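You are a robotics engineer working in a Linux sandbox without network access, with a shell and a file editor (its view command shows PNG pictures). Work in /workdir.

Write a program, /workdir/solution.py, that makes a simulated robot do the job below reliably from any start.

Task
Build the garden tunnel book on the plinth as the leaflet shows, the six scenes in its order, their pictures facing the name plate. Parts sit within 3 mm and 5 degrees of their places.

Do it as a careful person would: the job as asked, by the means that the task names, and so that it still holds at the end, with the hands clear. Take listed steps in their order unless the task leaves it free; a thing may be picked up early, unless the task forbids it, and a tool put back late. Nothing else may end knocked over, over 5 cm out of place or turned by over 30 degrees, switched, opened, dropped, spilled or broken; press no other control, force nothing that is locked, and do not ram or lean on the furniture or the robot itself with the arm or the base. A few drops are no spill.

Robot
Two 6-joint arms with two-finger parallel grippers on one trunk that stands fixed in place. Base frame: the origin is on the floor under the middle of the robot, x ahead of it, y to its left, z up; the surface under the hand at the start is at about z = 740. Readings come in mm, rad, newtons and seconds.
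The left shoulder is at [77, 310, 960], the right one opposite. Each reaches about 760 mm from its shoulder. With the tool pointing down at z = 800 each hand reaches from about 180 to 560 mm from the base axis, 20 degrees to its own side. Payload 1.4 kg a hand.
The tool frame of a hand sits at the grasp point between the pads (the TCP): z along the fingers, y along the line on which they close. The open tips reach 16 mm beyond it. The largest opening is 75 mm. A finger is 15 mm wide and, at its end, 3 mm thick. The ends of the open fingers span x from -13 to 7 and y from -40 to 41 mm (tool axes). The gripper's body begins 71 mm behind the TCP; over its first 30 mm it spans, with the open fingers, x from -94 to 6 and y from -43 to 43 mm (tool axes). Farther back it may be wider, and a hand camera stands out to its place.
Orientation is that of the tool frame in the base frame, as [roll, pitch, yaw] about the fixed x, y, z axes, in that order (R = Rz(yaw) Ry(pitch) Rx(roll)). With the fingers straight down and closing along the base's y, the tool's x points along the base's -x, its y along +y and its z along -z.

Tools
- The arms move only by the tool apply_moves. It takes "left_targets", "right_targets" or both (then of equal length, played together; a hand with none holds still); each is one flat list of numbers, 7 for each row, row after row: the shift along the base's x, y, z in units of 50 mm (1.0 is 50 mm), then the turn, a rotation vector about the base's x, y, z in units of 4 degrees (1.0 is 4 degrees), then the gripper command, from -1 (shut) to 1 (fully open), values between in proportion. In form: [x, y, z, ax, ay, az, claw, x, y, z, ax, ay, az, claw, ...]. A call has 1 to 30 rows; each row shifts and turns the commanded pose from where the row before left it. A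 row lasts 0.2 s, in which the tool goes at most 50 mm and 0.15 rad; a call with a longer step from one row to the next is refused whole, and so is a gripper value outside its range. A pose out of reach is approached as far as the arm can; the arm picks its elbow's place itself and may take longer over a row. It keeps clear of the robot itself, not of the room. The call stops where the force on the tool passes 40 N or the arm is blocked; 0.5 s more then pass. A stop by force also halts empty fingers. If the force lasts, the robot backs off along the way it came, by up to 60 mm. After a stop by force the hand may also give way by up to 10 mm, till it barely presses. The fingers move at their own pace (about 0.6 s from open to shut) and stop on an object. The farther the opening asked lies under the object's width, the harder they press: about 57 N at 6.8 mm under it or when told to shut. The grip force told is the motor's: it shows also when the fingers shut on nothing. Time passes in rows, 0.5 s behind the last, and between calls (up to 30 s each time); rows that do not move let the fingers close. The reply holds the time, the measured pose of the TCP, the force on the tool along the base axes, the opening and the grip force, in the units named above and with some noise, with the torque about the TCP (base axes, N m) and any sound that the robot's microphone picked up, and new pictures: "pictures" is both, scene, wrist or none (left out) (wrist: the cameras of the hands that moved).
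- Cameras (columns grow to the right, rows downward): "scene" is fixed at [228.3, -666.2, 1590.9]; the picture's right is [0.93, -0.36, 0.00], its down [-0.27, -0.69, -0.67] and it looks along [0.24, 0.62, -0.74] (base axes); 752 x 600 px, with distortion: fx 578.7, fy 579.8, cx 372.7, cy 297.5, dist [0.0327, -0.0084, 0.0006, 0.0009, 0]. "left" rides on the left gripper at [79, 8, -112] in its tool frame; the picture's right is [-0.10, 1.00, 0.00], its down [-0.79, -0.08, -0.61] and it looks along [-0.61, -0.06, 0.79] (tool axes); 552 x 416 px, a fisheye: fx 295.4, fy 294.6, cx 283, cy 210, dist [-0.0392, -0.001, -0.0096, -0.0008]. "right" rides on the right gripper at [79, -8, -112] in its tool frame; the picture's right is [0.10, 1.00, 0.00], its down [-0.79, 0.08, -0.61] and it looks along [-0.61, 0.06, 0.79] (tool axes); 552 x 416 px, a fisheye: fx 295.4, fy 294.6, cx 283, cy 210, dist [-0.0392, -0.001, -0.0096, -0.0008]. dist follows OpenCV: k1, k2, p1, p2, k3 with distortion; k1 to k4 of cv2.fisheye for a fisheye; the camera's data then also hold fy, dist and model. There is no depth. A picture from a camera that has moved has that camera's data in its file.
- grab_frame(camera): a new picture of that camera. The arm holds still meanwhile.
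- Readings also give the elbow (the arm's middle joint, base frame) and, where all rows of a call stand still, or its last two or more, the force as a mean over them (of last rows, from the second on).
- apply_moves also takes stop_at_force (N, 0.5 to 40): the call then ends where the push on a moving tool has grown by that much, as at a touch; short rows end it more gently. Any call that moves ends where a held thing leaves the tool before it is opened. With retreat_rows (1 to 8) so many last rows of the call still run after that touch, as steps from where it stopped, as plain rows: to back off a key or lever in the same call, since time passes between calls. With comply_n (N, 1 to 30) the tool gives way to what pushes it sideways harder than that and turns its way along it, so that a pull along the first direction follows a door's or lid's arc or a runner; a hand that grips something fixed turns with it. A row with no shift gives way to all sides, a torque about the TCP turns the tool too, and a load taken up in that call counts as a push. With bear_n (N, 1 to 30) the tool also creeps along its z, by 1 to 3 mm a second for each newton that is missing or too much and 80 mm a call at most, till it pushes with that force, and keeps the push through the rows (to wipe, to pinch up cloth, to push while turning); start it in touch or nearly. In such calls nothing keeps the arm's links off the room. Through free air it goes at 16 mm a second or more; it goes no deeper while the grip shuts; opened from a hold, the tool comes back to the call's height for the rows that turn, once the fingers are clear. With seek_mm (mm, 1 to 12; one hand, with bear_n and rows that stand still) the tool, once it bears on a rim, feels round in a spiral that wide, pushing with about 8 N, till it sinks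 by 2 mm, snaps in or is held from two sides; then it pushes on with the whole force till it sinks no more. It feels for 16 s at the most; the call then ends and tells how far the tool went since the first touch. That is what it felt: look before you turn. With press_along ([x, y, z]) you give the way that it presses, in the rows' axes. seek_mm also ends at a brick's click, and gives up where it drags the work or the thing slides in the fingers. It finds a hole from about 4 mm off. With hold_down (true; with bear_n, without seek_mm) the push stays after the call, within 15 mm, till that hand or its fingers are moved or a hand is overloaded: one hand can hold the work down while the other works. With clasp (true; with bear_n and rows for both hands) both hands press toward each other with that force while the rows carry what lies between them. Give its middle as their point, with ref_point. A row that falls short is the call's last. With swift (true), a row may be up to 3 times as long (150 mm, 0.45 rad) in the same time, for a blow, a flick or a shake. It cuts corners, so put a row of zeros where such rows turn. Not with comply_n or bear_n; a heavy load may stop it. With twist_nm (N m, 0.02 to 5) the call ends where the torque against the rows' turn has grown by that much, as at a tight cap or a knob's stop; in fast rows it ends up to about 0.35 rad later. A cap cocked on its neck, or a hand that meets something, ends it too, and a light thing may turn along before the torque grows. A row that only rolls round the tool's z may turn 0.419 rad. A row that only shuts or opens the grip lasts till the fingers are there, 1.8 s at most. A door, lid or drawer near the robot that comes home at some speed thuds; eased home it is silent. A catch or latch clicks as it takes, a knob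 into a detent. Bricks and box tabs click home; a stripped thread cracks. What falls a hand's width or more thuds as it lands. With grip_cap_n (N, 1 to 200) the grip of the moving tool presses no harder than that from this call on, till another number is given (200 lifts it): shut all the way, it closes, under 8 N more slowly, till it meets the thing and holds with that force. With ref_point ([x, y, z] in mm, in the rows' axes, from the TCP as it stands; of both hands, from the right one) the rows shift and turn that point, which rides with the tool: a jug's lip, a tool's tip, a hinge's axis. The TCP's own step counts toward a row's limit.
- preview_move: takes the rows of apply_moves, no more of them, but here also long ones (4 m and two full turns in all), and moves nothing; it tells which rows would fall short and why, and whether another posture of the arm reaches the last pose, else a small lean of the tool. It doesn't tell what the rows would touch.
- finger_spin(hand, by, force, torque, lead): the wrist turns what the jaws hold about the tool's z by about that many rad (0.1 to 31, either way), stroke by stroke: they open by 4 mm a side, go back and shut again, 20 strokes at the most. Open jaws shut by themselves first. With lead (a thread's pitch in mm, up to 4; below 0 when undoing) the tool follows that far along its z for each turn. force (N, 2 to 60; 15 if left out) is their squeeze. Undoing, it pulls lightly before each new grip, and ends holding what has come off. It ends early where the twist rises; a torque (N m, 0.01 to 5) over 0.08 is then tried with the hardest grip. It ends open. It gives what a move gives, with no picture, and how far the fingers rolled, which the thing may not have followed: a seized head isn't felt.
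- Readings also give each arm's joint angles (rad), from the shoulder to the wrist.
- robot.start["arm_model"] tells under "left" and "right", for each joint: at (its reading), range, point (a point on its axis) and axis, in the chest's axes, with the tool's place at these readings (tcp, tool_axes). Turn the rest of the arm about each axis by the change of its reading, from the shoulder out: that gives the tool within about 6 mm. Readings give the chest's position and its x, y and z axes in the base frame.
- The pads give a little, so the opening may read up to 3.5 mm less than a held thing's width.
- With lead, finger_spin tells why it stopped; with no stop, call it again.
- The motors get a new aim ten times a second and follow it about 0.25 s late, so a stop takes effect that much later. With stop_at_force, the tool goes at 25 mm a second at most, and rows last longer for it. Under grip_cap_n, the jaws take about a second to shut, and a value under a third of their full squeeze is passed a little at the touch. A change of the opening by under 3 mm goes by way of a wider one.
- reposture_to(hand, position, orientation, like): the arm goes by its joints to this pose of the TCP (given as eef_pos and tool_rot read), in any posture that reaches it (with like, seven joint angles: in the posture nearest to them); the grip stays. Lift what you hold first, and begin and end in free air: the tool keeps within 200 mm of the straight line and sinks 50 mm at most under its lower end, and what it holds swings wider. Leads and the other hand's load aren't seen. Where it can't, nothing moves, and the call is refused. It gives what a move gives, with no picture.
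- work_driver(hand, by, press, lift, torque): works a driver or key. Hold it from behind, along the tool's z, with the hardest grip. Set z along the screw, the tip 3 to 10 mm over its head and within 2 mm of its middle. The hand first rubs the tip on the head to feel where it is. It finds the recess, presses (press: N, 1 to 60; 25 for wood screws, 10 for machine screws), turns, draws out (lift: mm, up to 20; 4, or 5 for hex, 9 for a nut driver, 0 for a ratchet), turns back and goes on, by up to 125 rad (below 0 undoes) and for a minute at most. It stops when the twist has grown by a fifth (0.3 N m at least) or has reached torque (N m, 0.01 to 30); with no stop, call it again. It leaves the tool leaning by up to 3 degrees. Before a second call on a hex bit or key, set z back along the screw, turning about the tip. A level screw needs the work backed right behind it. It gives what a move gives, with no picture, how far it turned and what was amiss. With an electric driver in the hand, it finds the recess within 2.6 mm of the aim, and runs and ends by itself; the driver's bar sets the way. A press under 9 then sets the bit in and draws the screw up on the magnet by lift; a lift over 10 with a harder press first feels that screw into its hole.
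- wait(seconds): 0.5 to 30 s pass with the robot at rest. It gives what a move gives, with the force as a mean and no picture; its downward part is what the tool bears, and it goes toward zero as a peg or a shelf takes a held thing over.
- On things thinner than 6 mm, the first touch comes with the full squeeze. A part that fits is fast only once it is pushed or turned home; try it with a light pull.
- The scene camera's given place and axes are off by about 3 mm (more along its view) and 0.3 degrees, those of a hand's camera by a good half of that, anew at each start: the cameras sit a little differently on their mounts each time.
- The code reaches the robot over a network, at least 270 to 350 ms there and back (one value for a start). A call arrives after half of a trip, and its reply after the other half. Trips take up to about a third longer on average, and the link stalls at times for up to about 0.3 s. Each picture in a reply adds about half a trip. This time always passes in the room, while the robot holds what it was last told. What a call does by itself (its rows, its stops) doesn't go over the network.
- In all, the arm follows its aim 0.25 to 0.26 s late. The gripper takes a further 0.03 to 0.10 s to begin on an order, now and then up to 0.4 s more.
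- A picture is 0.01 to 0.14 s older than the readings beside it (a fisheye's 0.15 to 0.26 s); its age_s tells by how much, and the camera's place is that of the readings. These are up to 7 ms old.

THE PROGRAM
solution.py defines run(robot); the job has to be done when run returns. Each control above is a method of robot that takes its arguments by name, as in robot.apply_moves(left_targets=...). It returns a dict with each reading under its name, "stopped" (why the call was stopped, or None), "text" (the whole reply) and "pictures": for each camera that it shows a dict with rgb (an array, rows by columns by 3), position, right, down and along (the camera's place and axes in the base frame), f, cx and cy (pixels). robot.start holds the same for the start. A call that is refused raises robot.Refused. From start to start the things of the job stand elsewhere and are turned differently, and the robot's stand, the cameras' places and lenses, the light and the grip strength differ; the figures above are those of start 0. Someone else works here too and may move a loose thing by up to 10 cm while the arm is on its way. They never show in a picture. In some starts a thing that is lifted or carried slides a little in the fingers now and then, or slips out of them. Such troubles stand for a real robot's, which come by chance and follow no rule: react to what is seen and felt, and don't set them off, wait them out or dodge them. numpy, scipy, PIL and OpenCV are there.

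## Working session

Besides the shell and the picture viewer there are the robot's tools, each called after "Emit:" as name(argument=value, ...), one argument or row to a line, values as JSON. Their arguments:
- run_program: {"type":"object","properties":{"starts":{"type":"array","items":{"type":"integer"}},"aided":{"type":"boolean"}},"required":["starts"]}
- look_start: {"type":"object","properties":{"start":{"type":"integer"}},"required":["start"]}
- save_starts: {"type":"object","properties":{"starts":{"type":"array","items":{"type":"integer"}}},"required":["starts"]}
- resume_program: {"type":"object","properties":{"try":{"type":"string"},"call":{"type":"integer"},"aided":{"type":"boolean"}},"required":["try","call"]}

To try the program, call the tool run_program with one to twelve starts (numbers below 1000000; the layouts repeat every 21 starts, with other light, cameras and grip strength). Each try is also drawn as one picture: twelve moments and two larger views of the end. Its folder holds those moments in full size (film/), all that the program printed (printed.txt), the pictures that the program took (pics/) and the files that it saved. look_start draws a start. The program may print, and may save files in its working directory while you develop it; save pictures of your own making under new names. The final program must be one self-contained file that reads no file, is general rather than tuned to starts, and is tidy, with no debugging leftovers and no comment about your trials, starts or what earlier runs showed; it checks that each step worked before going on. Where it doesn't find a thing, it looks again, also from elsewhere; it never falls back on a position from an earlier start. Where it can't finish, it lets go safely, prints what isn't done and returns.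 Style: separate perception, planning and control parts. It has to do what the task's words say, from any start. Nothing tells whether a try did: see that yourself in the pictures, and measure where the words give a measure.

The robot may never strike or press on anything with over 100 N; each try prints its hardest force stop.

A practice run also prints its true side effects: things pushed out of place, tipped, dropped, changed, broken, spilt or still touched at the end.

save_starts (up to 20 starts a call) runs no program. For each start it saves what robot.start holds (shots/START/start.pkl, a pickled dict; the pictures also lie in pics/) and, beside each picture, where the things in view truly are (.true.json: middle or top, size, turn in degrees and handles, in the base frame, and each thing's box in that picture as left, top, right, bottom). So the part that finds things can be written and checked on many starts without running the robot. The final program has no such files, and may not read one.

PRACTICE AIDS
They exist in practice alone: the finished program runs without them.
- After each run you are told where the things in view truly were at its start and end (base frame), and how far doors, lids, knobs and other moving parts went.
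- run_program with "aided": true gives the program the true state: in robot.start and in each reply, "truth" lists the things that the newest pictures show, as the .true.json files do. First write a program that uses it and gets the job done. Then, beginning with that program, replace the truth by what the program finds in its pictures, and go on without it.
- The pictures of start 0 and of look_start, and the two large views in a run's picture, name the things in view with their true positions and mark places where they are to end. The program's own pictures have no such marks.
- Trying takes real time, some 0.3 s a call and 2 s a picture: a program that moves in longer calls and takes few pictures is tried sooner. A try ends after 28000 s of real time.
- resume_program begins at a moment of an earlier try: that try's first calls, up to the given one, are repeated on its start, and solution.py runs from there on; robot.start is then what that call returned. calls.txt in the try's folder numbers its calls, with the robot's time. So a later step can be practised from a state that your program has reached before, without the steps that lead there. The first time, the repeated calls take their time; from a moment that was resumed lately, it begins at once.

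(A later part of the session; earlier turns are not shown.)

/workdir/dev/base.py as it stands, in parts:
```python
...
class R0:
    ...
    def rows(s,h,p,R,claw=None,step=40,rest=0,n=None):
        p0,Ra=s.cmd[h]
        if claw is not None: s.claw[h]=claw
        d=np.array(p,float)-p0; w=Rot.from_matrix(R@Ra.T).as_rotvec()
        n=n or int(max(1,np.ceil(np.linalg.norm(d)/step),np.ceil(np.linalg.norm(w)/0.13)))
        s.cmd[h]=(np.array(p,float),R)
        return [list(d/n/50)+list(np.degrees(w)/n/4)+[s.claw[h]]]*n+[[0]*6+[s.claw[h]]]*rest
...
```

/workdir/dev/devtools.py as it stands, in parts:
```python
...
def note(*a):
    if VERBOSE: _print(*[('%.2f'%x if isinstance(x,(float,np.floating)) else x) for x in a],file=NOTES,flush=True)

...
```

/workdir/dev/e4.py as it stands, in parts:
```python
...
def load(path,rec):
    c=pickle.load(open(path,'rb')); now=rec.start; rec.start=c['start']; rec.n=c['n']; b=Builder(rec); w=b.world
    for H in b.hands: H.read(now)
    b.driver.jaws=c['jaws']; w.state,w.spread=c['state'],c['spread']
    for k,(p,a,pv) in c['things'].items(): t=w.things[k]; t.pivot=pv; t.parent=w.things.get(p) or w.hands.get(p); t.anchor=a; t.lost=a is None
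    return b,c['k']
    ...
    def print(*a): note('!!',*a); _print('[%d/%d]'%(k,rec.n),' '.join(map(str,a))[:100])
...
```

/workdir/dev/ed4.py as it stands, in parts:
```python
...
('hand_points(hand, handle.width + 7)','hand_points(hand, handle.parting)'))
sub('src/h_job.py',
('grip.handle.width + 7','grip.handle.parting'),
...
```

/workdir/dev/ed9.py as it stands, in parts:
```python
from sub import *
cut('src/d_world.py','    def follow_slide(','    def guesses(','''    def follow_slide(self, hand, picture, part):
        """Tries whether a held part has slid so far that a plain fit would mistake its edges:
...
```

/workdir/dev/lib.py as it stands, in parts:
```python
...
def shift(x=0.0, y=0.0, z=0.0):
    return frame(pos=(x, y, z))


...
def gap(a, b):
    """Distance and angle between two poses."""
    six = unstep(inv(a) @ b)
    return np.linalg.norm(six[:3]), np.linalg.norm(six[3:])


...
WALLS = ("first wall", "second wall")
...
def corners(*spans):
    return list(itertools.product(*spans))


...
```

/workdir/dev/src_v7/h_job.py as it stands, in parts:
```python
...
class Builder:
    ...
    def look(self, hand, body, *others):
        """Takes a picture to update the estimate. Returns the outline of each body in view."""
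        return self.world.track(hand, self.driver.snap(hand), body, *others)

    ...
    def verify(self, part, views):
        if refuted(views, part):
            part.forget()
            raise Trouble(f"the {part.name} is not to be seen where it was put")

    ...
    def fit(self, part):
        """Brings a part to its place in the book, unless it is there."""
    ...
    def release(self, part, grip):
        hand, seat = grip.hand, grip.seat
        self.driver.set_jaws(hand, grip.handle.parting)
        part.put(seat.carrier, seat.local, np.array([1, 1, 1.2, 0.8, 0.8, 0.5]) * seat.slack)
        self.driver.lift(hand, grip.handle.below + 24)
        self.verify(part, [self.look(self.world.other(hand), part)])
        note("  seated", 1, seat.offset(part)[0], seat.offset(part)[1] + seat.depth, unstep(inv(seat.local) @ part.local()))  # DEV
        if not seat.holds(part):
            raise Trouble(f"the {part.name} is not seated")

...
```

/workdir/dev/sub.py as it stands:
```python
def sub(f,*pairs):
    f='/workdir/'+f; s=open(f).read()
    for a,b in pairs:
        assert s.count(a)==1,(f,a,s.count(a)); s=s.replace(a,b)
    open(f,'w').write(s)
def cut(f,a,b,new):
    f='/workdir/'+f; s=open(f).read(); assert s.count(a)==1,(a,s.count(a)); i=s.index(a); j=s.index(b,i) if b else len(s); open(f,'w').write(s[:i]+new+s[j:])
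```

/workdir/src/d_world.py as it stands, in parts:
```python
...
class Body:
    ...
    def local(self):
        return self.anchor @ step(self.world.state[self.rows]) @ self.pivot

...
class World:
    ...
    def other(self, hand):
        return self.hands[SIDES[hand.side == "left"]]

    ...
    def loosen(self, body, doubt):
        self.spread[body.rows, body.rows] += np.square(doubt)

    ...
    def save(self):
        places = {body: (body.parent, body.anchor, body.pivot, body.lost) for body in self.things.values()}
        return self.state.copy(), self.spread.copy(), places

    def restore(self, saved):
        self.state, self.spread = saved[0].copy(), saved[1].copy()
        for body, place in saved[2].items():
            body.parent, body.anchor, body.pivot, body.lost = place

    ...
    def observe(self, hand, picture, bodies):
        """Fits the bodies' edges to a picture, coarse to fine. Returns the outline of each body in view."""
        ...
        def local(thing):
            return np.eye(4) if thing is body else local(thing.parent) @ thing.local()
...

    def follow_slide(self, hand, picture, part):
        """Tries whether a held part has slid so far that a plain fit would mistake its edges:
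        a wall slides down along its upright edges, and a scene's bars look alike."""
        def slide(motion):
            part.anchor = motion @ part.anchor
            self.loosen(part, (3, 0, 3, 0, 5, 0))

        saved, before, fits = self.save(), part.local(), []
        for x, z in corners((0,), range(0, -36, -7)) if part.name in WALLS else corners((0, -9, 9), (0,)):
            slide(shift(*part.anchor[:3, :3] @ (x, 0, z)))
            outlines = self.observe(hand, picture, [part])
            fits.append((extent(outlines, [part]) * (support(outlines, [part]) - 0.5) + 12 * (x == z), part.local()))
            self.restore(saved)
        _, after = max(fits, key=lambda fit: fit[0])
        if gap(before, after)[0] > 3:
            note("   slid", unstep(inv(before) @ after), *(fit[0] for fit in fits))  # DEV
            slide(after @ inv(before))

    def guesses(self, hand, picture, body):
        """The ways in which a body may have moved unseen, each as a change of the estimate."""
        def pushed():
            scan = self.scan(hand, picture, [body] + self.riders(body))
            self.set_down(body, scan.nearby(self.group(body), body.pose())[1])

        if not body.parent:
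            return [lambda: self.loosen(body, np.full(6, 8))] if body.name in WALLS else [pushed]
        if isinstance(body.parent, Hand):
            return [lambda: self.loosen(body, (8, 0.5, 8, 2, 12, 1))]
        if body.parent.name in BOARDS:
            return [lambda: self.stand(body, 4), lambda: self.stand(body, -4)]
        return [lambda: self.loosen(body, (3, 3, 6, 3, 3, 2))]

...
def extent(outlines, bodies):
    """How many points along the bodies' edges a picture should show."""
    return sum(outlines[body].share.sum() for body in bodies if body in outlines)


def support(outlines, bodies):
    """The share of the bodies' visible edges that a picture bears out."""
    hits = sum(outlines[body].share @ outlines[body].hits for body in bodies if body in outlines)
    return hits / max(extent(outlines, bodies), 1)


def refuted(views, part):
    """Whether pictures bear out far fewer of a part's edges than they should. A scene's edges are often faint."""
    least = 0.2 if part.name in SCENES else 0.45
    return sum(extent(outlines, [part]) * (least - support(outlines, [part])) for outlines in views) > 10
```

```bash
cd /workdir; cat > dev/t68.py <<'EOF'
import pickle,numpy as np
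np.set_printoptions(precision=1,suppress=True,linewidth=200)
S=sum((pickle.load(open('/tmp/s%d.pkl'%k,'rb')) for k in (1,2)),[])
SC=("blue","yellow","green","purple","pink","cream")
print('changes')
for s in S:
    if np.abs(s['e'][:3]).max()>1.3 and s['name']!='plinth': print(s['run'],s['i'],s['name'],s['parent'],s['side'],s['e'],'%d/%.2f'%s['sc'].get(s['name'],(0,0)),'z %.0f'%s['z'])
def st(a): 
    a=np.array(a); return 'n %d ext %s sup %s'%(len(a),np.percentile(a[:,0],(0,10,50)).round(),(100*np.percentile(a[:,1],(0,3,10,50))).round()) if len(a) else '-'
for n in SC:
    for lab,f in (('watch high',lambda s:s['parent'] in('left','right') and s['parent']!=s['side'] and s['z']>95),('watch mid',lambda s:s['parent'] in('left','right') and s['parent']!=s['side'] and 60<s['z']<=95),('watch low',lambda s:s['parent'] in('left','right') and s['parent']!=s['side'] and s['z']<=60),
        ('own',lambda s:s['parent']==s['side'] and s['z']>60),('own low',lambda s:s['parent']==s['side'] and s['z']<60),('released',lambda s:s['parent']=='plinth')):
        print(n,lab,st([s['sc'].get(n,(0,0)) for s in S if s['name']==n and f(s)]))
print('inspect')
for n in ('first wall','second wall')+SC+('roof','crest'):
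    print(n,st([s['sc'].get(n,(0,0)) for s in S if s['tag']==13]),'| roof aim/watch',st([s['sc'].get(n,(0,0)) for s in S if s['tag']==11 and s['parent'] in ('left','right') and s['side']!=s['parent'] and s['z']>112]))
print(np.percentile([s['t'] for s in S],(50,90,100)))
EOF
python dev/t68.py
```

```text
changes
037_start154 43 first wall left left [-0.1  2.3  3.2  2.3  0.   0. ] 114/0.71 z 139
037_start154 45 first wall left left [-0.   2.5  3.3  2.5 -0.   0.1] 132/0.83 z 139
037_start154 272 cream right left [-5.5  0.2  1.1  0.3  2.  -0.3] 153/0.86 z 117
034_start64 89 second wall left left [ 1.7  4.2  4.1  3.4 -1.4 -0.2] 237/0.69 z 141
034_start64 190 green left right [-0.3 -0.2 -1.7 -0.2 -0.1  0.1] 200/0.63 z 112
034_start140 41 first wall left left [ 1.   4.8  3.7  3.9 -0.8  0.1] 185/0.37 z 26
034_start140 84 second wall left left [ 1.3  4.7  3.9  3.8 -1.1 -0. ] 162/0.52 z 149
034_start114 41 first wall left left [ 1.1  0.6 -4.5 -1.1 -0.6  0.6] 168/0.39 z 26
034_start114 44 first wall left left [ 0.9  0.1 -4.2 -1.2 -0.5  0.6] 154/0.50 z 134
034_start114 46 first wall left left [ 0.3 -1.5 -3.4 -1.8 -0.1  0.1] 205/0.74 z 133
blue watch high n 32 ext [60. 73. 80.] sup [75. 76. 81. 96.]
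blue watch mid n 10 ext [52. 63. 67.] sup [74. 76. 80. 92.]
blue watch low n 10 ext [ 0.  0. 14.] sup [ 0.  0.  0. 71.]
blue own n 42 ext [67. 73. 83.] sup [71. 79. 81. 90.]
blue own low n 20 ext [ 0. 35. 62.] sup [ 0. 30. 55. 82.]
blue released n 10 ext [10. 12. 16.] sup [60. 64. 73. 86.]
yellow watch high n 31 ext [ 99. 180. 193.] sup [71. 73. 75. 82.]
yellow watch mid n 10 ext [ 64. 121. 161.] sup [75. 75. 75. 80.]
yellow watch low n 10 ext [ 0.  0. 83.] sup [ 0.  0.  0. 56.]
yellow own n 41 ext [ 80.  87. 111.] sup [32. 36. 42. 71.]
yellow own low n 20 ext [35. 38. 71.] sup [35. 37. 43. 53.]
yellow released n 10 ext [  0.   0. 105.] sup [ 0.  0.  0. 73.]
green watch high n 32 ext [159. 174. 200.] sup [54. 58. 60. 71.]
green watch mid n 10 ext [165. 166. 171.] sup [56. 57. 57. 61.]
green watch low n 10 ext [  0.   0. 106.] sup [ 0.  0.  0. 52.]
green own n 42 ext [ 57.  61. 149.] sup [35. 36. 40. 51.]
green own low n 20 ext [20. 21. 78.] sup [34. 37. 40. 51.]
green released n 10 ext [  0.   0. 115.] sup [ 0.  0.  0. 56.]
purple watch high n 30 ext [ 79.  81. 103.] sup [64. 65. 69. 88.]
purple watch mid n 10 ext [53. 53. 65.] sup [70. 73. 82. 88.]
purple watch low n 10 ext [0. 0. 0.] sup [0. 0. 0. 0.]
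purple own n 40 ext [52. 59. 66.] sup [55. 60. 65. 83.]
purple own low n 20 ext [ 0. 23. 34.] sup [ 0. 35. 62. 81.]
purple released n 10 ext [0. 0. 0.] sup [0. 0. 0. 0.]
pink watch high n 30 ext [ 90.  92. 165.] sup [79. 85. 86. 88.]
pink watch mid n 10 ext [ 62.  67. 135.] sup [70. 72. 75. 83.]
pink watch low n 10 ext [ 0.  0. 74.] sup [ 0.  0.  0. 40.]
pink own n 40 ext [ 59.  66. 121.] sup [76. 77. 80. 89.]
pink own low n 20 ext [24. 38. 64.] sup [45. 54. 60. 75.]
pink released n 10 ext [ 0.  0. 81.] sup [ 0.  0.  0. 42.]
cream watch high n 32 ext [ 97. 100. 130.] sup [74. 75. 76. 88.]
cream watch mid n 11 ext [57. 58. 67.] sup [77. 77. 78. 82.]
cream watch low n 11 ext [0. 0. 8.] sup [ 0.  0.  0. 52.]
cream own n 43 ext [24. 46. 76.] sup [75. 78. 84. 94.]
cream own low n 21 ext [26. 31. 48.] sup [80. 81. 82. 89.]
cream released n 10 ext [0. 0. 5.] sup [ 0.  0.  0. 24.]
inspect
first wall n 20 ext [ 77.  84. 123.] sup [58. 58. 60. 84.] | roof aim/watch n 32 ext [116. 119. 133.] sup [58. 62. 63. 78.]
second wall n 20 ext [ 73.  87. 113.] sup [63. 65. 68. 83.] | roof aim/watch n 32 ext [55. 62. 88.] sup [37. 38. 41. 61.]
blue n 20 ext [ 0.  0. 15.] sup [0. 0. 0. 3.] | roof aim/watch n 32 ext [ 0.  0. 25.] sup [ 0.  0.  0. 62.]
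yellow n 20 ext [ 0.  0. 12.] sup [0. 0. 0. 7.] | roof aim/watch n 32 ext [0. 0. 8.] sup [0. 0. 0. 3.]
green n 20 ext [0. 0. 5.] sup [ 0.  0.  0. 22.] | roof aim/watch n 32 ext [0. 0. 3.] sup [0. 0. 0. 6.]
purple n 20 ext [ 0.  0. 26.] sup [0. 0. 0. 4.] | roof aim/watch n 32 ext [0. 0. 3.] sup [0. 0. 0. 0.]
pink n 20 ext [ 0.  0. 41.] sup [ 0.  0.  0. 17.] | roof aim/watch n 32 ext [0. 0. 0.] sup [0. 0. 0. 0.]
cream n 20 ext [ 0.  0. 47.] sup [ 0.  0.  0. 53.] | roof aim/watch n 32 ext [0. 0. 0.] sup [0. 0. 0. 0.]
roof n 20 ext [446. 457. 499.] sup [75. 76. 81. 84.] | roof aim/watch n 32 ext [328. 337. 370.] sup [73. 74. 75. 81.]
crest n 20 ext [50. 50. 52.] sup [62. 64. 71. 81.] | roof aim/watch n 32 ext [14. 14. 20.] sup [73. 74. 75. 80.]
[0.7 1.3 4.3]
```

```bash
cd /workdir; cat > dev/ed10.py <<'EOF'
from sub import *
cut('src/d_world.py','    def follow_slide(','    def guesses(','''    def follow_slide(self, hand, picture, part):
        """Tries whether a held part has slid so far that a plain fit would mistake its edges:
        a wall slides down along its upright edges, and a scene's bars look alike."""
        def slide(way):
            part.anchor = part.anchor @ shift(*way)
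            self.loosen(part, (3, 0, 3, 0, 5, 0))

        ways = corners((0,), (0,), range(0, -36, -7)) if part.name in WALLS else corners((0, -9, 9), (0,), (0,))
        saved, before, fits = self.save(), part.local(), []
        for way in ways:
            slide(way)
            outlines = self.observe(hand, picture, [part])
            merit = extent(outlines, [part]) * (support(outlines, [part]) - 0.5) + 12 * (not any(way))
            fits.append((merit, gap(before, part.local())[0], way))
            self.restore(saved)
        _, far, way = max(fits)
        if far > 3:
            note("   slid", far, way, *(fit[0] for fit in fits))  # DEV
            slide(way)

''')
sub('src/d_world.py',("least = 0.2 if","least = 0.3 if"))
sub('src/h_job.py',("        self.verify(part, [self.look(self.world.other(hand), part)])\n","        self.verify(part, [self.look(viewer, part) for viewer in (self.world.other(hand), hand)])\n"))
EOF
python dev/ed10.py && python dev/build.py dev/devtools.py dev/e4.py dev/cfg.py; (python dev/t65.py lib 037_start154 034_start91 034_start141 034_start136 034_start64 > /tmp/c1.txt 2>&1 &  python dev/t65.py lib 034_start140 034_start84 034_start88 034_start114 034_start123 > /tmp/d1.txt 2>&1; wait); cat /tmp/c1.txt /tmp/d1.txt | python -c "
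import sys,re
n=0
for l in sys.stdin:
    v=re.findall(r'(-?\d+\.\d) +(-?\d+\.\d) \( ?(\d+)/ ?(\d+)\)',l); n+=1
    if not v or any(abs(float(a))>1 or abs(float(b))>1 or int(d)<65 for a,b,c,d in v): print(l,end='')
print(n)"
```

```text
037_start154 cream  l  -5.2   1.2 (154/82) | -0.3   0.1 (149/85) | -0.0   0.0 (149/82) |  0.1  -0.0 (155/80) | -0.0   0.0 (154/81)
034_start91 green  r  -0.1  -0.2 (195/60) |  0.6  -0.1 (204/66) |  0.1   0.1 (201/60) |  0.2   0.2 (192/59) |  0.2   0.3 (175/63)
034_start141 green  r  -0.0   0.0 (326/91) |-11.0  -0.1 (273/66) |  0.0  -0.0 (324/91) |  0.0  -0.0 (324/91) | -0.0  -0.0 (324/91)
034_start64 green  r  -0.1  -0.3 (189/57) | -0.0  -1.1 (206/60) | -0.0  -0.7 (193/67) |  0.0   0.1 (185/58) | -0.1  -0.0 (189/57)
60
```

```bash
cd /workdir; cat > dev/ed11.py <<'EOF'
from sub import *
cut('src/d_world.py','        saved, before, fits = self.save(), part.local(), []','    def guesses(','''        saved, fits = self.save(), []
        for way in ways:
            slide(way)
            outlines = self.observe(hand, picture, [part])
            merit = extent(outlines, [part]) * (support(outlines, [part]) - 0.5) + 12 * (not any(way))
            fits.append((merit, way + (self.state - saved[0])[part.rows[:3]]))
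            self.restore(saved)
        _, way = max(fits, key=lambda fit: fit[0])
        if np.linalg.norm(way) > 3:
            note("   slid", way, *(fit[0] for fit in fits))  # DEV
            slide(way)

''')
EOF
python dev/ed11.py && python dev/build.py dev/devtools.py dev/e4.py dev/cfg.py; (python dev/t65.py lib 037_start154 034_start91 034_start141 034_start136 034_start64 > /tmp/c1.txt 2>&1 &  python dev/t65.py lib 034_start140 034_start84 034_start88 034_start114 034_start123 > /tmp/d1.txt 2>&1; wait); cat /tmp/c1.txt /tmp/d1.txt | python -c "
import sys,re
n=0
for l in sys.stdin:
    v=re.findall(r'(-?\d+\.\d) +(-?\d+\.\d) \( ?(\d+)/ ?(\d+)\)',l); n+=1
    if not v or any(abs(float(a))>1 or abs(float(b))>1 or int(d)<65 for a,b,c,d in v): print(l,end='')
print(n)"
```

```text
037_start154 cream  l  -5.4   1.2 (153/82) | -0.2   0.0 (149/85) |  0.0   0.0 (149/82) |  0.0   0.0 (153/81) | -0.0   0.0 (153/82)
034_start91 green  r  -0.1  -0.2 (195/60) |  0.0   0.1 (197/59) | -0.1  -0.2 (192/57) | -0.1  -0.1 (191/57) |  0.0   0.1 (197/59)
034_start64 green  r  -0.3  -0.5 (184/58) | -0.2  -0.1 (191/57) | -0.0  -0.0 (184/59) |  0.1   0.0 (186/58) | -0.0  -0.0 (185/58)
034_start114 cream  l   1.1  -1.0 (101/86) | -0.0  -0.0 (101/86) |  0.0  -0.0 (101/86) | -0.0  -0.0 (101/86) | -0.0   0.0 (101/86)
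60
```

Emit:
run_program(
  starts=[154],
)

```text
start 154: the program ran to its end; ended at 669 s after 388 calls; force stops 0; side effects: none; picture: runs/038_start154/film.png
truly, at the start (base frame, mm): weighted plinth middle [371.0, 36.0, 753.0], turned -5.0 degrees; grooved wall middle [524.0, 399.0, 799.0], turned -90.0 degrees; grooved wall middle [524.0, 344.0, 799.0], turned -90.0 degrees; blue sky scene middle [592.0, 227.0, 786.0], turned -90.0 degrees; yellow cottage scene middle [503.0, 228.0, 786.0], turned -90.0 degrees; green fence scene middle [459.0, 228.0, 786.0], turned -90.0 degrees; purple vine scene middle [475.0, -143.0, 786.0], turned -79.0 degrees; pink blossom scene middle [547.0, 228.0, 786.0], turned -90.0 degrees; cream arch scene middle [540.0, -130.0, 786.0], turned -79.0 degrees; pergola roof middle [515.0, -296.0, 760.0], turned 66.0 degrees; gold crest middle [611.0, -248.0, 772.0], turned -79.0 degrees; board for walls and scenes middle [524.0, 298.0, 751.0], turned -90.0 degrees
truly, at the end (base frame, mm): weighted plinth middle [322.0, 6.0, 753.0], turned -49.0 degrees; grooved wall middle [354.0, -31.0, 802.0], turned 131.0 degrees; grooved wall middle [289.0, 43.0, 802.0], turned -49.0 degrees; blue sky scene middle [353.0, 32.0, 803.0], turned -49.0 degrees; yellow cottage scene middle [340.0, 21.0, 803.0], turned -49.0 degrees; green fence scene middle [328.0, 11.0, 803.0], turned -49.0 degrees; purple vine scene middle [316.0, 1.0, 803.0], turned -49.0 degrees; pink blossom scene middle [304.0, -9.0, 803.0], turned -49.0 degrees; cream arch scene middle [291.0, -20.0, 803.0], turned -49.0 degrees; pergola roof middle [322.0, 6.0, 853.0], turned -49.0 degrees; gold crest middle [323.0, 7.0, 871.0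], turned -49.0 degrees; board for walls and scenes middle [524.0, 298.0, 751.0], turned -90.0 degrees; board for roof and scenes middle [534.0, -205.0, 750.0], turned -79.0 degrees
```

```bash
cd /workdir; cat runs/038_start154/printed.txt; grep -B2 -E "seated" runs/038_start154/notes.txt | cut -c1-220; grep -E "slid|!!" runs/038_start154/notes.txt | cut -c1-200
```

```text
   look r first wall plin 407/90 BL 395/94 W1 734/92 W2 106/69 blue 34/92 yell 58/67 gree 57/74 purp 33/100 pink 71/91 f 94/53 f 91/40
   look l first wall plin 436/90 roof 19/87 cres 15/74 BL 192/79 BR 418/83 W1 245/71 yell 8/85 gree 46/82 purp 75/95 crea 48/60 f 55/96 f 56/97
  seated 1 0.40 0.25 [ 0.37  0.28  0.25 -0.02 -0.1   0.04]
--
   look r second wall plin 314/83 BL 282/92 BR 330/95 W1 264/91 W2 170/91 blue 38/94 yell 36/68 purp 230/69 pink 56/95 crea 97/69 f 92/56 f 74/32
   look l second wall plin 341/84 roof 309/93 BR 450/69 W1 834/92 W2 260/66 purp 157/87 f 56/83 f 57/96
  seated 1 0.25 0.23 [-0.18  0.13  0.23  0.06 -0.04  0.1 ]
--
   look r blue plin 180/87 BL 283/82 BR 77/97 W1 607/90 W2 186/92 blue 13/68 yell 57/88 gree 50/60 purp 46/71 pink 57/85 crea 39/96 f 81/64 f 91/38
   look l blue plin 200/99 BL 217/92 BR 113/97 W1 278/94 W2 646/87 blue 94/69 yell 47/83 gree 83/73 purp 19/95 pink 27/92 f 53/79 f 76/60
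  seated 1 0.08 -0.05 [ 0.16  0.2  -0.05 -0.5   0.02 -0.11]
--
   second guess yellow 102.01 0.49 103.81 0.48
   look l yellow plin 172/98 roof 3/100 BL 215/88 BR 158/94 W1 266/95 W2 522/87 blue 82/87 yell 102/48 gree 54/72 pink 31/95 crea 10/38 f 55/75 f 71/53
  seated 1 0.82 1.01 [-0.66 -0.3   1.01 -0.11 -0.15 -0.15]
--
   look r green plin 294/88 BL 293/86 BR 186/98 W1 444/90 W2 178/89 blue 9/7 yell 83/79 gree 115/52 purp 76/98 pink 61/89 crea 63/90 f 81/64 f 74/40
   look l green plin 149/97 roof 7/100 BL 256/71 BR 188/95 W1 275/89 W2 441/78 blue 100/90 yell 82/48 gree 66/68 purp 9/93 pink 15/86 crea 28/66 f 54/80 f 74/62
  seated 1 0.20 0.52 [ 0.31  0.32  0.52 -0.02  0.09 -0.35]
--
   look l purple plin 335/89 roof 140/90 cres 23/80 BR 305/98 W1 161/90 W2 184/67 blue 20/92 yell 20/36 crea 51/68 f 80/41 f 93/67
   look r purple plin 167/99 BL 449/84 W1 370/84 W2 271/83 blue 78/97 yell 185/17 gree 70/65 purp 93/93 f 93/44 f 56/54
  seated 1 0.36 0.05 [-0.01 -0.07  0.05 -0.8   0.   -0.05]
--
   look r pink plin 301/85 BL 256/91 BR 318/99 W1 253/88 W2 155/91 blue 8/9 yell 49/78 gree 71/59 purp 55/74 pink 81/49 crea 100/79 f 82/58 f 74/44
   look l pink plin 92/89 roof 18/96 BL 227/50 BR 237/87 W1 262/90 W2 292/76 blue 90/89 yell 171/63 gree 203/49 purp 57/6 pink 99/92 crea 26/87 f 55/82 f 73/67
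  seated 1 0.27 0.82 [ 0.3   0.37  0.82 -0.04  0.12 -0.32]
--
   look l cream plin 193/72 roof 198/89 cres 28/79 BR 327/94 W1 188/89 W2 198/71 blue 44/95 yell 18/70 gree 16/89 f 89/49 f 83/61
   look r cream plin 202/98 roof 20/100 BL 332/63 BR 176/92 W1 262/86 W2 243/71 blue 78/80 yell 157/61 gree 156/72 purp 147/78 pink 106/64 crea 134/93 f 76/59 f 55/45
  seated 1 0.60 0.39 [ 0.17 -0.32  0.39 -0.03  0.05 -0.07]
--
   look l roof plin 299/94 roof 418/82 cres 24/80 BR 362/98 W1 130/95 W2 97/50 blue 23/66 yell 7/46 gree 7/72 f 72/48 f 82/63
   look r roof plin 89/100 roof 685/85 BL 428/81 BR 132/92 W1 140/93 W2 123/45 blue 50/88 yell 76/52 pink 82/76 crea 138/69 f 56/56 f 55/50
  seated 1 0.49 0.20 [ 0.57  0.45  0.2  -0.09  0.08 -0.2 ]
--
   second guess crest 63.38 0.30 62.94 0.44
   look r crest plin 76/97 roof 596/82 cres 63/30 BL 560/89 W1 113/54 W2 113/99 blue 73/81 yell 64/34 pink 82/65 crea 139/70 f 68/65 f 57/53
  seated 1 0.50 -0.69 [ 0.26  0.5  -0.69 -0.17  0.06  0.  ]
   slid [-0.67 -0.02 -2.99] 29.68 37.38 5.67 -3.38 -17.36 -23.68
```

Emit:
run_program(
  starts=[161,162,163,164,165,166,167,168,169,170,171,172],
)

```text
start 161: the program ran to its end; ended at 629 s after 385 calls; force stops 0; side effects: none; picture: runs/039_start161/film.png
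truly, at the start (base frame, mm): weighted plinth middle [497.0, 103.0, 753.0], turned 43.0 degrees; grooved wall middle [523.0, 481.0, 799.0], turned -89.0 degrees; grooved wall middle [524.0, 426.0, 799.0], turned -89.0 degrees; blue sky scene middle [593.0, 311.0, 786.0], turned -89.0 degrees; yellow cottage scene middle [505.0, 310.0, 786.0], turned -89.0 degrees; green fence scene middle [461.0, 309.0, 786.0], turned -89.0 degrees; purple vine scene middle [478.0, -103.0, 786.0], turned -84.0 degrees; pink blossom scene middle [549.0, 310.0, 786.0], turned -89.0 degrees; cream arch scene middle [544.0, -96.0, 786.0], turned -84.0 degrees; pergola roof middle [495.0, -281.0, 760.0], turned 112.0 degrees; gold crest middle [604.0, -220.0, 772.0], turned -84.0 degrees; board for walls and scenes middle [524.0, 380.0, 751.0], turned -89.0 degrees; board for roof and scenes middle [532.0, -170.0, 750.0], turned -84.0 degrees
truly, at the end (base frame, mm): weighted plinth middle [323.0, 18.0, 753.0], turned -46.0 degrees; grooved wall middle [358.0, -18.0, 802.0], turned 134.0 degrees; grooved wall middle [289.0, 54.0, 802.0], turned -46.0 degrees; blue sky scene middle [352.0, 46.0, 803.0], turned -47.0 degrees; yellow cottage scene middle [341.0, 34.0, 803.0], turned -47.0 degrees; green fence scene middle [330.0, 24.0, 803.0], turned -47.0 degrees; purple vine scene middle [318.0, 13.0, 803.0], turned -47.0 degrees; pink blossom scene middle [307.0, 1.0, 803.0], turned -47.0 degrees; cream arch scene middle [295.0, -9.0, 803.0], turned -46.0 degrees; pergola roof middle [323.0, 17.0, 853.0], turned -46.0 degrees; gold crest middle [323.0, 17.0, 871.0], turned -46.0 degrees; board for walls and scenes middle [524.0, 380.0, 751.0], turned -89.0 degrees; board for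 roof and scenes middle [532.0, -170.0, 750.0], turned -84.0 degrees

start 162: the program ran to its end; ended at 691 s after 384 calls; force stops 0; side effects: none; picture: runs/039_start162/film.png
truly, at the start (base frame, mm): weighted plinth middle [350.0, 97.0, 753.0], turned 113.0 degrees; grooved wall middle [552.0, 486.0, 799.0], turned -104.0 degrees; grooved wall middle [538.0, 433.0, 799.0], turned -104.0 degrees; blue sky scene middle [575.0, 303.0, 786.0], turned -104.0 degrees; yellow cottage scene middle [490.0, 325.0, 786.0], turned -104.0 degrees; green fence scene middle [447.0, 336.0, 786.0], turned -104.0 degrees; purple vine scene middle [499.0, -100.0, 786.0], turned -84.0 degrees; pink blossom scene middle [533.0, 314.0, 786.0], turned -104.0 degrees; cream arch scene middle [564.0, -94.0, 786.0], turned -84.0 degrees; pergola roof middle [471.0, -263.0, 760.0], turned -168.0 degrees; gold crest middle [624.0, -218.0, 772.0], turned -84.0 degrees; board for roof and scenes middle [552.0, -167.0, 750.0], turned -84.0 degrees; board for walls and scenes middle [527.0, 388.0, 751.0], turned -104.0 degrees
truly, at the end (base frame, mm): weighted plinth middle [324.0, 6.0, 753.0], turned 132.0 degrees; grooved wall middle [291.0, 43.0, 802.0], turned -48.0 degrees; grooved wall middle [357.0, -31.0, 802.0], turned 132.0 degrees; blue sky scene middle [295.0, -21.0, 803.0], turned 132.0 degrees; yellow cottage scene middle [307.0, -11.0, 803.0], turned 132.0 degrees; green fence scene middle [318.0, 1.0, 803.0], turned 132.0 degrees; purple vine scene middle [331.0, 11.0, 803.0], turned 132.0 degrees; pink blossom scene middle [342.0, 21.0, 803.0], turned 132.0 degrees; cream arch scene middle [353.0, 33.0, 803.0], turned 133.0 degrees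; pergola roof middle [324.0, 5.0, 853.0], turned -48.0 degrees; gold crest middle [324.0, 5.0, 871.0], turned 132.0 degrees; board for walls and scenes middle [527.0, 388.0, 751.0], turned -104.0 degrees; board for roof and scenes middle [551.0, -168.0, 750.0], turned -85.0 degrees

start 163: the program ran to its end; ended at 647 s after 376 calls; force stops 0; side effects: none; picture: runs/039_start163/film.png
truly, at the start (base frame, mm): weighted plinth middle [387.0, -35.0, 753.0], turned 120.0 degrees; grooved wall middle [538.0, 321.0, 799.0], turned -93.0 degrees; grooved wall middle [535.0, 266.0, 799.0], turned -93.0 degrees; blue sky scene middle [597.0, 146.0, 786.0], turned -93.0 degrees; yellow cottage scene middle [510.0, 150.0, 786.0], turned -93.0 degrees; green fence scene middle [466.0, 153.0, 786.0], turned -93.0 degrees; purple vine scene middle [493.0, -235.0, 786.0], turned -92.0 degrees; pink blossom scene middle [553.0, 148.0, 786.0], turned -93.0 degrees; cream arch scene middle [559.0, -236.0, 786.0], turned -92.0 degrees; pergola roof middle [418.0, -384.0, 758.0], turned -148.0 degrees; gold crest middle [602.0, -368.0, 772.0], turned -92.0 degrees; board for roof and scenes middle [537.0, -308.0, 750.0], turned -92.0 degrees; board for walls and scenes middle [533.0, 219.0, 751.0], turned -93.0 degrees
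truly, at the end (base frame, mm): weighted plinth middle [324.0, -3.0, 753.0], turned 130.0 degrees; grooved wall middle [292.0, 35.0, 802.0], turned -50.0 degrees; grooved wall middle [356.0, -41.0, 802.0], turned 130.0 degrees; blue sky scene middle [293.0, -30.0, 803.0], turned 130.0 degrees; yellow cottage scene middle [306.0, -20.0, 803.0], turned 130.0 degrees; green fence scene middle [318.0, -9.0, 803.0], turned 130.0 degrees; purple vine scene middle [330.0, 2.0, 803.0], turned 130.0 degrees; pink blossom scene middle [343.0, 12.0, 803.0], turned 130.0 degrees; cream arch scene middle [355.0, 23.0, 803.0], turned 130.0 degrees; pergola roof middle [324.0, -3.0, 853.0], turned -50.0 degrees; gold crest middle [324.0, -3.0, 871.0], turned 130.0 degrees; board for roof and scenes middle [537.0, -308.0, 750.0], turned -92.0 degrees; board for walls and scenes middle [533.0, 219.0, 751.0], turned -93.0 degrees
[6/164] the yellow is not to be seen where it was put

start 164: the program ran to its end; ended at 639 s after 376 calls; force stops 0; side effects: none; picture: runs/039_start164/film.png
truly, at the start (base frame, mm): weighted plinth middle [427.0, -78.0, 753.0], turned 155.0 degrees; grooved wall middle [569.0, 329.0, 799.0], turned -110.0 degrees; grooved wall middle [550.0, 277.0, 799.0], turned -110.0 degrees; blue sky scene middle [574.0, 145.0, 786.0], turned -110.0 degrees; yellow cottage scene middle [491.0, 175.0, 786.0], turned -110.0 degrees; green fence scene middle [450.0, 190.0, 786.0], turned -110.0 degrees; purple vine scene middle [487.0, -254.0, 786.0], turned -86.0 degrees; pink blossom scene middle [532.0, 160.0, 786.0], turned -110.0 degrees; cream arch scene middle [553.0, -249.0, 786.0], turned -86.0 degrees; pergola roof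 middle [421.0, -357.0, 757.0], turned -83.0 degrees; gold crest middle [609.0, -375.0, 772.0], turned -86.0 degrees; board for roof and scenes middle [539.0, -322.0, 750.0], turned -86.0 degrees; board for walls and scenes middle [534.0, 234.0, 751.0], turned -110.0 degrees
truly, at the end (base frame, mm): weighted plinth middle [348.0, -19.0, 753.0], turned 137.0 degrees; grooved wall middle [312.0, 16.0, 802.0], turned -43.0 degrees; grooved wall middle [384.0, -52.0, 802.0], turned 137.0 degrees; blue sky scene middle [321.0, -48.0, 803.0], turned 137.0 degrees; yellow cottage scene middle [332.0, -37.0, 803.0], turned 137.0 degrees; green fence scene middle [343.0, -25.0, 803.0], turned 137.0 degrees; purple vine scene middle [354.0, -13.0, 803.0], turned 137.0 degrees; pink blossom scene middle [366.0, -1.0, 803.0], turned 137.0 degrees; cream arch scene middle [376.0, 10.0, 803.0], turned 137.0 degrees; pergola roof middle [348.0, -18.0, 853.0], turned -44.0 degrees; gold crest middle [348.0, -18.0, 871.0], turned 136.0 degrees; board for roof and scenes middle [539.0, -322.0, 750.0], turned -86.0 degrees; board for walls and scenes middle [534.0, 234.0, 751.0], turned -110.0 degrees
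[1/25] the left arm has stopped: stopped in row 13 (left hand): the held thing left the tool; the commanded
[3/46] the first wall's place has been moved

start 165: the program ran to its end; ended at 592 s after 368 calls; force stops 0; side effects: none; picture: runs/039_start165/film.png
truly, at the start (base frame, mm): weighted plinth middle [491.0, -69.0, 753.0], turned 10.0 degrees; grooved wall middle [560.0, 333.0, 799.0], turned -98.0 degrees; grooved wall middle [552.0, 278.0, 799.0], turned -98.0 degrees; blue sky scene middle [603.0, 153.0, 786.0], turned -98.0 degrees; yellow cottage scene middle [516.0, 166.0, 786.0], turned -98.0 degrees; green fence scene middle [472.0, 172.0, 786.0], turned -98.0 degrees; purple vine scene middle [510.0, -246.0, 786.0], turned -89.0 degrees; pink blossom scene middle [559.0, 160.0, 786.0], turned -98.0 degrees; cream arch scene middle [576.0, -244.0, 786.0], turned -89.0 degrees; pergola roof middle [471.0, -445.0, 760.0], turned 140.0 degrees; gold crest middle [626.0, -373.0, 772.0], turned -89.0 degrees; board for walls and scenes middle [545.0, 232.0, 751.0], turned -98.0 degrees; board for roof and scenes middle [558.0, -316.0, 750.0], turned -89.0 degrees
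truly, at the end (base frame, mm): weighted plinth middle [329.0, -1.0, 753.0], turned -46.0 degrees; grooved wall middle [364.0, -37.0, 802.0], turned 134.0 degrees; grooved wall middle [295.0, 35.0, 802.0], turned -46.0 degrees; blue sky scene middle [359.0, 26.0, 803.0], turned -46.0 degrees; yellow cottage scene middle [346.0, 16.0, 803.0], turned -46.0 degrees; green fence scene middle [335.0, 5.0, 803.0], turned -46.0 degrees; purple vine scene middle [323.0, -6.0, 803.0], turned -46.0 degrees; pink blossom scene middle [312.0, -18.0, 803.0], turned -46.0 degrees; cream arch scene middle [300.0, -29.0, 803.0], turned -46.0 degrees; pergola roof middle [330.0, 0.0, 853.0], turned -46.0 degrees; gold crest middle [330.0, 0.0, 871.0], turned -46.0 degrees; board for roof and scenes middle [557.0, -316.0, 750.0], turned -89.0 degrees; board for walls and scenes middle [545.0, 232.0, 751.0], turned -98.0 degrees

start 166: the program ran to its end; ended at 644 s after 386 calls; force stops 0; side effects: none; picture: runs/039_start166/film.png
truly, at the start (base frame, mm): weighted plinth middle [425.0, 47.0, 753.0], turned 93.0 degrees; grooved wall middle [530.0, 439.0, 799.0], turned -88.0 degrees; grooved wall middle [532.0, 384.0, 799.0], turned -88.0 degrees; blue sky scene middle [604.0, 270.0, 786.0], turned -88.0 degrees; yellow cottage scene middle [516.0, 267.0, 786.0], turned -88.0 degrees; green fence scene middle [472.0, 266.0, 786.0], turned -88.0 degrees; purple vine scene middle [496.0, -162.0, 786.0], turned -93.0 degrees; pink blossom scene middle [560.0, 269.0, 786.0], turned -88.0 degrees; cream arch scene middle [562.0, -165.0, 786.0], turned -93.0 degrees; pergola roof middle [450.0, -340.0, 760.0], turned -104.0 degrees; gold crest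 middle [602.0, -297.0, 772.0], turned -93.0 degrees; board for walls and scenes middle [534.0, 338.0, 751.0], turned -88.0 degrees; board for roof and scenes middle [539.0, -236.0, 750.0], turned -93.0 degrees
truly, at the end (base frame, mm): weighted plinth middle [331.0, 6.0, 753.0], turned 134.0 degrees; grooved wall middle [297.0, 42.0, 802.0], turned -46.0 degrees; grooved wall middle [366.0, -30.0, 802.0], turned 134.0 degrees; blue sky scene middle [303.0, -23.0, 803.0], turned 134.0 degrees; yellow cottage scene middle [314.0, -11.0, 803.0], turned 134.0 degrees; green fence scene middle [325.0, 1.0, 803.0], turned 134.0 degrees; purple vine scene middle [338.0, 11.0, 803.0], turned 134.0 degrees; pink blossom scene middle [348.0, 22.0, 803.0], turned 134.0 degrees; cream arch scene middle [360.0, 33.0, 803.0], turned 134.0 degrees; pergola roof middle [331.0, 6.0, 853.0], turned -46.0 degrees; gold crest middle [332.0, 6.0, 871.0], turned 134.0 degrees; board for walls and scenes middle [534.0, 338.0, 751.0], turned -88.0 degrees; board for roof and scenes middle [539.0, -236.0, 750.0], turned -93.0 degrees

start 167: the program ran to its end; ended at 645 s after 374 calls; force stops 0; side effects: none; picture: runs/039_start167/film.png
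truly, at the start (base frame, mm): weighted plinth middle [334.0, -34.0, 753.0], turned -81.0 degrees; grooved wall middle [546.0, 309.0, 799.0], turned -95.0 degrees; grooved wall middle [541.0, 254.0, 799.0], turned -95.0 degrees; blue sky scene middle [599.0, 132.0, 786.0], turned -95.0 degrees; yellow cottage scene middle [512.0, 140.0, 786.0], turned -95.0 degrees; green fence scene middle [468.0, 144.0, 786.0], turned -95.0 degrees; purple vine scene middle [492.0, -235.0, 786.0], turned -88.0 degrees; pink blossom scene middle [555.0, 136.0, 786.0], turned -95.0 degrees; cream arch scene middle [558.0, -233.0, 786.0], turned -88.0 degrees; pergola roof middle [398.0, -228.0, 757.0], turned 68.0 degrees; gold crest middle [609.0, -361.0, 772.0], turned -88.0 degrees; board for roof and scenes middle [541.0, -305.0, 750.0], turned -88.0 degrees; board for walls and scenes middle [537.0, 208.0, 751.0], turned -95.0 degrees
truly, at the end (base frame, mm): weighted plinth middle [315.0, -3.0, 753.0], turned -51.0 degrees; grooved wall middle [347.0, -41.0, 802.0], turned 129.0 degrees; grooved wall middle [284.0, 36.0, 802.0], turned -51.0 degrees; blue sky scene middle [346.0, 23.0, 803.0], turned -51.0 degrees; yellow cottage scene middle [334.0, 12.0, 803.0], turned -51.0 degrees; green fence scene middle [322.0, 2.0, 803.0], turned -51.0 degrees; purple vine scene middle [309.0, -7.0, 803.0], turned -51.0 degrees; pink blossom scene middle [296.0, -18.0, 803.0], turned -51.0 degrees; cream arch scene middle [284.0, -27.0, 803.0], turned -51.0 degrees; pergola roof middle [315.0, -3.0, 853.0], turned -51.0 degrees; gold crest middle [315.0, -3.0, 871.0], turned -51.0 degrees; board for roof and scenes middle [541.0, -305.0, 750.0], turned -88.0 degrees; board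 for walls and scenes middle [537.0, 208.0, 751.0], turned -95.0 degrees

start 168: the program ran to its end; ended at 662 s after 378 calls; force stops 0; side effects: none; picture: runs/039_start168/film.png
truly, at the start (base frame, mm): weighted plinth middle [371.0, -4.0, 753.0], turned 120.0 degrees; grooved wall middle [535.0, 379.0, 799.0], turned -90.0 degrees; grooved wall middle [535.0, 324.0, 799.0], turned -90.0 degrees; blue sky scene middle [604.0, 207.0, 786.0], turned -90.0 degrees; yellow cottage scene middle [516.0, 208.0, 786.0], turned -90.0 degrees; green fence scene middle [472.0, 208.0, 786.0], turned -90.0 degrees; purple vine scene middle [481.0, -215.0, 786.0], turned -77.0 degrees; pink blossom scene middle [560.0, 208.0, 786.0], turned -90.0 degrees; cream arch scene middle [545.0, -200.0, 786.0], turned -77.0 degrees; pergola roof middle [468.0, -382.0, 760.0], turned 116.0 degrees; gold crest middle [620.0, -315.0, 772.0], turned -77.0 degrees; board for walls and scenes middle [535.0, 278.0, 751.0], turned -90.0 degrees; board for roof and scenes middle [542.0, -274.0, 750.0], turned -77.0 degrees
truly, at the end (base frame, mm): weighted plinth middle [326.0, 3.0, 753.0], turned 130.0 degrees; grooved wall middle [294.0, 41.0, 802.0], turned -50.0 degrees; grooved wall middle [358.0, -35.0, 802.0], turned 130.0 degrees; blue sky scene middle [296.0, -22.0, 803.0], turned 130.0 degrees; yellow cottage scene middle [308.0, -13.0, 803.0], turned 130.0 degrees; green fence scene middle [320.0, -3.0, 803.0], turned 130.0 degrees; purple vine scene middle [333.0, 8.0, 803.0], turned 130.0 degrees; pink blossom scene middle [345.0, 18.0, 803.0], turned 130.0 degrees; cream arch scene middle [357.0, 29.0, 803.0], turned 130.0 degrees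; pergola roof middle [327.0, 3.0, 853.0], turned 130.0 degrees; gold crest middle [326.0, 3.0, 871.0], turned 130.0 degrees; board for walls and scenes middle [535.0, 278.0, 751.0], turned -90.0 degrees; board for roof and scenes middle [542.0, -275.0, 750.0], turned -77.0 degrees
[6/166] the yellow is not to be seen where it was put

start 169: the program ran to its end; ended at 607 s after 372 calls; force stops 0; side effects: none; picture: runs/039_start169/film.png
truly, at the start (base frame, mm): weighted plinth middle [354.0, 89.0, 753.0], turned -104.0 degrees; grooved wall middle [542.0, 489.0, 799.0], turned -92.0 degrees; grooved wall middle [540.0, 434.0, 799.0], turned -92.0 degrees; blue sky scene middle [604.0, 316.0, 786.0], turned -92.0 degrees; yellow cottage scene middle [516.0, 319.0, 786.0], turned -92.0 degrees; green fence scene middle [472.0, 320.0, 786.0], turned -92.0 degrees; purple vine scene middle [489.0, -94.0, 786.0], turned -92.0 degrees; pink blossom scene middle [560.0, 317.0, 786.0], turned -92.0 degrees; cream arch scene middle [555.0, -96.0, 786.0], turned -92.0 degrees; pergola roof middle [457.0, -283.0, 760.0], turned -147.0 degrees; gold crest middle [597.0, -228.0, 772.0], turned -92.0 degrees; board for walls and scenes middle [539.0, 388.0, 751.0], turned -92.0 degrees; board for roof and scenes middle [533.0, -168.0, 750.0], turned -92.0 degrees
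truly, at the end (base frame, mm): weighted plinth middle [312.0, 1.0, 753.0], turned -51.0 degrees; grooved wall middle [344.0, -37.0, 802.0], turned 129.0 degrees; grooved wall middle [281.0, 40.0, 802.0], turned -51.0 degrees; blue sky scene middle [344.0, 27.0, 803.0], turned -51.0 degrees; yellow cottage scene middle [331.0, 17.0, 803.0], turned -51.0 degrees; green fence scene middle [320.0, 6.0, 803.0], turned -51.0 degrees; purple vine scene middle [307.0, -4.0, 803.0], turned -50.0 degrees; pink blossom scene middle [294.0, -15.0, 803.0], turned -51.0 degrees; cream arch scene middle [282.0, -24.0, 803.0], turned -51.0 degrees; pergola roof middle [313.0, 1.0, 853.0], turned 129.0 degrees; gold crest middle [313.0, 1.0, 871.0], turned -51.0 degrees; board for walls and scenes middle [539.0, 388.0, 751.0], turned -92.0 degrees; board for roof and scenes middle [532.0, -168.0, 750.0], turned -92.0 degrees

start 170: the program ran to its end; ended at 670 s after 413 calls; force stops 0; side effects: none; picture: runs/039_start170/film.png
truly, at the start (base frame, mm): weighted plinth middle [589.0, -8.0, 753.0], turned -92.0 degrees; grooved wall middle [530.0, 331.0, 799.0], turned -90.0 degrees; grooved wall middle [530.0, 276.0, 799.0], turned -90.0 degrees; blue sky scene middle [598.0, 160.0, 786.0], turned -90.0 degrees; yellow cottage scene middle [510.0, 160.0, 786.0], turned -90.0 degrees; green fence scene middle [466.0, 160.0, 786.0], turned -90.0 degrees; purple vine scene middle [484.0, -248.0, 786.0], turned -90.0 degrees; pink blossom scene middle [554.0, 160.0, 786.0], turned -90.0 degrees; cream arch scene middle [550.0, -248.0, 786.0], turned -90.0 degrees; pergola roof middle [371.0, -25.0, 751.0], turned 37.0 degrees; gold crest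 middle [596.0, -378.0, 772.0], turned -90.0 degrees; board for roof and scenes middle [530.0, -320.0, 750.0], turned -90.0 degrees; board for walls and scenes middle [530.0, 230.0, 751.0], turned -90.0 degrees
truly, at the end (base frame, mm): weighted plinth middle [325.0, -29.0, 753.0], turned -52.0 degrees; grooved wall middle [356.0, -68.0, 802.0], turned 128.0 degrees; grooved wall middle [295.0, 11.0, 802.0], turned -52.0 degrees; blue sky scene middle [357.0, -5.0, 803.0], turned -52.0 degrees; yellow cottage scene middle [344.0, -15.0, 803.0], turned -52.0 degrees; green fence scene middle [331.0, -24.0, 803.0], turned -53.0 degrees; purple vine scene middle [319.0, -33.0, 803.0], turned -53.0 degrees; pink blossom scene middle [306.0, -44.0, 803.0], turned -53.0 degrees; cream arch scene middle [294.0, -53.0, 803.0], turned -52.0 degrees; pergola roof middle [325.0, -28.0, 853.0], turned -53.0 degrees; gold crest middle [325.0, -28.0, 871.0], turned -53.0 degrees; board for roof and scenes middle [530.0, -320.0, 750.0], turned -90.0 degrees; board for walls and scenes middle [529.0, 230.0, 751.0], turned -90.0 degrees

start 171: the program ran to its end; ended at 46 s after 16 calls; force stops 0; side effects: none; picture: runs/039_start171/film.png
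truly, at the start (base frame, mm): weighted plinth middle [546.0, -30.0, 753.0], turned 95.0 degrees; grooved wall middle [536.0, 365.0, 799.0], turned -95.0 degrees; grooved wall middle [532.0, 310.0, 799.0], turned -95.0 degrees; blue sky scene middle [590.0, 189.0, 786.0], turned -95.0 degrees; yellow cottage scene middle [502.0, 196.0, 786.0], turned -95.0 degrees; green fence scene middle [459.0, 199.0, 786.0], turned -95.0 degrees; purple vine scene middle [484.0, -198.0, 786.0], turned -90.0 degrees; pink blossom scene middle [546.0, 192.0, 786.0], turned -95.0 degrees; cream arch scene middle [550.0, -198.0, 786.0], turned -90.0 degrees; pergola roof middle [512.0, -375.0, 760.0], turned 83.0 degrees; gold crest middle [596.0, -328.0, 772.0], turned -90.0 degrees; board for walls and scenes middle [528.0, 264.0, 751.0], turned -95.0 degrees; board for roof and scenes middle [530.0, -270.0, 750.0], turned -90.0 degrees
truly, at the end (base frame, mm): weighted plinth middle [619.0, -36.0, 753.0], turned 94.0 degrees; grooved wall middle [536.0, 365.0, 799.0], turned -95.0 degrees; grooved wall middle [532.0, 310.0, 799.0], turned -95.0 degrees; blue sky scene middle [590.0, 189.0, 786.0], turned -95.0 degrees; yellow cottage scene middle [502.0, 196.0, 786.0], turned -95.0 degrees; green fence scene middle [459.0, 199.0, 786.0], turned -95.0 degrees; purple vine scene middle [484.0, -198.0, 786.0], turned -90.0 degrees; pink blossom scene middle [546.0, 192.0, 786.0], turned -95.0 degrees; cream arch scene middle [550.0, -198.0, 786.0], turned -90.0 degrees; pergola roof middle [512.0, -375.0, 760.0], turned 83.0 degrees; gold crest middle [596.0, -328.0, 772.0], turned -90.0 degrees; board for roof and scenes middle [530.0, -270.0, 750.0], turned -90.0 degrees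; board for walls and scenes middle [528.0, 264.0, 751.0], turned -95.0 degrees
[1/15] the plinth has been moved
[1/15] no hand reaches the plinth
[1/15] no hand reaches the plinth
[1/15] no hand reaches the plinth
[1/15] no hand reaches the plinth
[1/15] no hand reaches the plinth
[1/15] NOT DONE ['first wall', 'second wall', 'blue', 'yellow', 'green', 'purple', 'pink', 'cream', 'roof',

start 172: the program ran to its end; ended at 681 s after 381 calls; force stops 0; side effects: none; picture: runs/039_start172/film.png
truly, at the start (base frame, mm): weighted plinth middle [455.0, 12.0, 753.0], turned 131.0 degrees; grooved wall middle [549.0, 375.0, 799.0], turned -94.0 degrees; grooved wall middle [545.0, 320.0, 799.0], turned -94.0 degrees; blue sky scene middle [605.0, 199.0, 786.0], turned -94.0 degrees; yellow cottage scene middle [517.0, 205.0, 786.0], turned -94.0 degrees; green fence scene middle [473.0, 208.0, 786.0], turned -94.0 degrees; purple vine scene middle [480.0, -209.0, 786.0], turned -82.0 degrees; pink blossom scene middle [561.0, 202.0, 786.0], turned -94.0 degrees; cream arch scene middle [545.0, -199.0, 786.0], turned -82.0 degrees; pergola roof middle [462.0, -389.0, 760.0], turned -146.0 degrees; gold crest middle [610.0, -321.0, 772.0], turned -82.0 degrees; board for roof and scenes middle [536.0, -273.0, 750.0], turned -82.0 degrees; board for walls and scenes middle [542.0, 274.0, 751.0], turned -94.0 degrees
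truly, at the end (base frame, mm): weighted plinth middle [323.0, 5.0, 753.0], turned 133.0 degrees; grooved wall middle [290.0, 41.0, 802.0], turned -47.0 degrees; grooved wall middle [357.0, -31.0, 802.0], turned 133.0 degrees; blue sky scene middle [294.0, -22.0, 803.0], turned 133.0 degrees; yellow cottage scene middle [306.0, -12.0, 803.0], turned 133.0 degrees; green fence scene middle [318.0, -1.0, 803.0], turned 133.0 degrees; purple vine scene middle [330.0, 11.0, 803.0], turned 133.0 degrees; pink blossom scene middle [341.0, 21.0, 803.0], turned 133.0 degrees; cream arch scene middle [353.0, 33.0, 803.0], turned 133.0 degrees; pergola roof middle [324.0, 6.0, 853.0], turned -47.0 degrees; gold crest middle [324.0, 6.0, 871.0], turned 133.0 degrees; board for roof and scenes middle [536.0, -273.0, 750.0], turned -82.0 degrees; board for walls and scenes middle [542.0, 274.0, 751.0], turned -94.0 degrees
[6/165] the yellow is not to be seen where it was put
```

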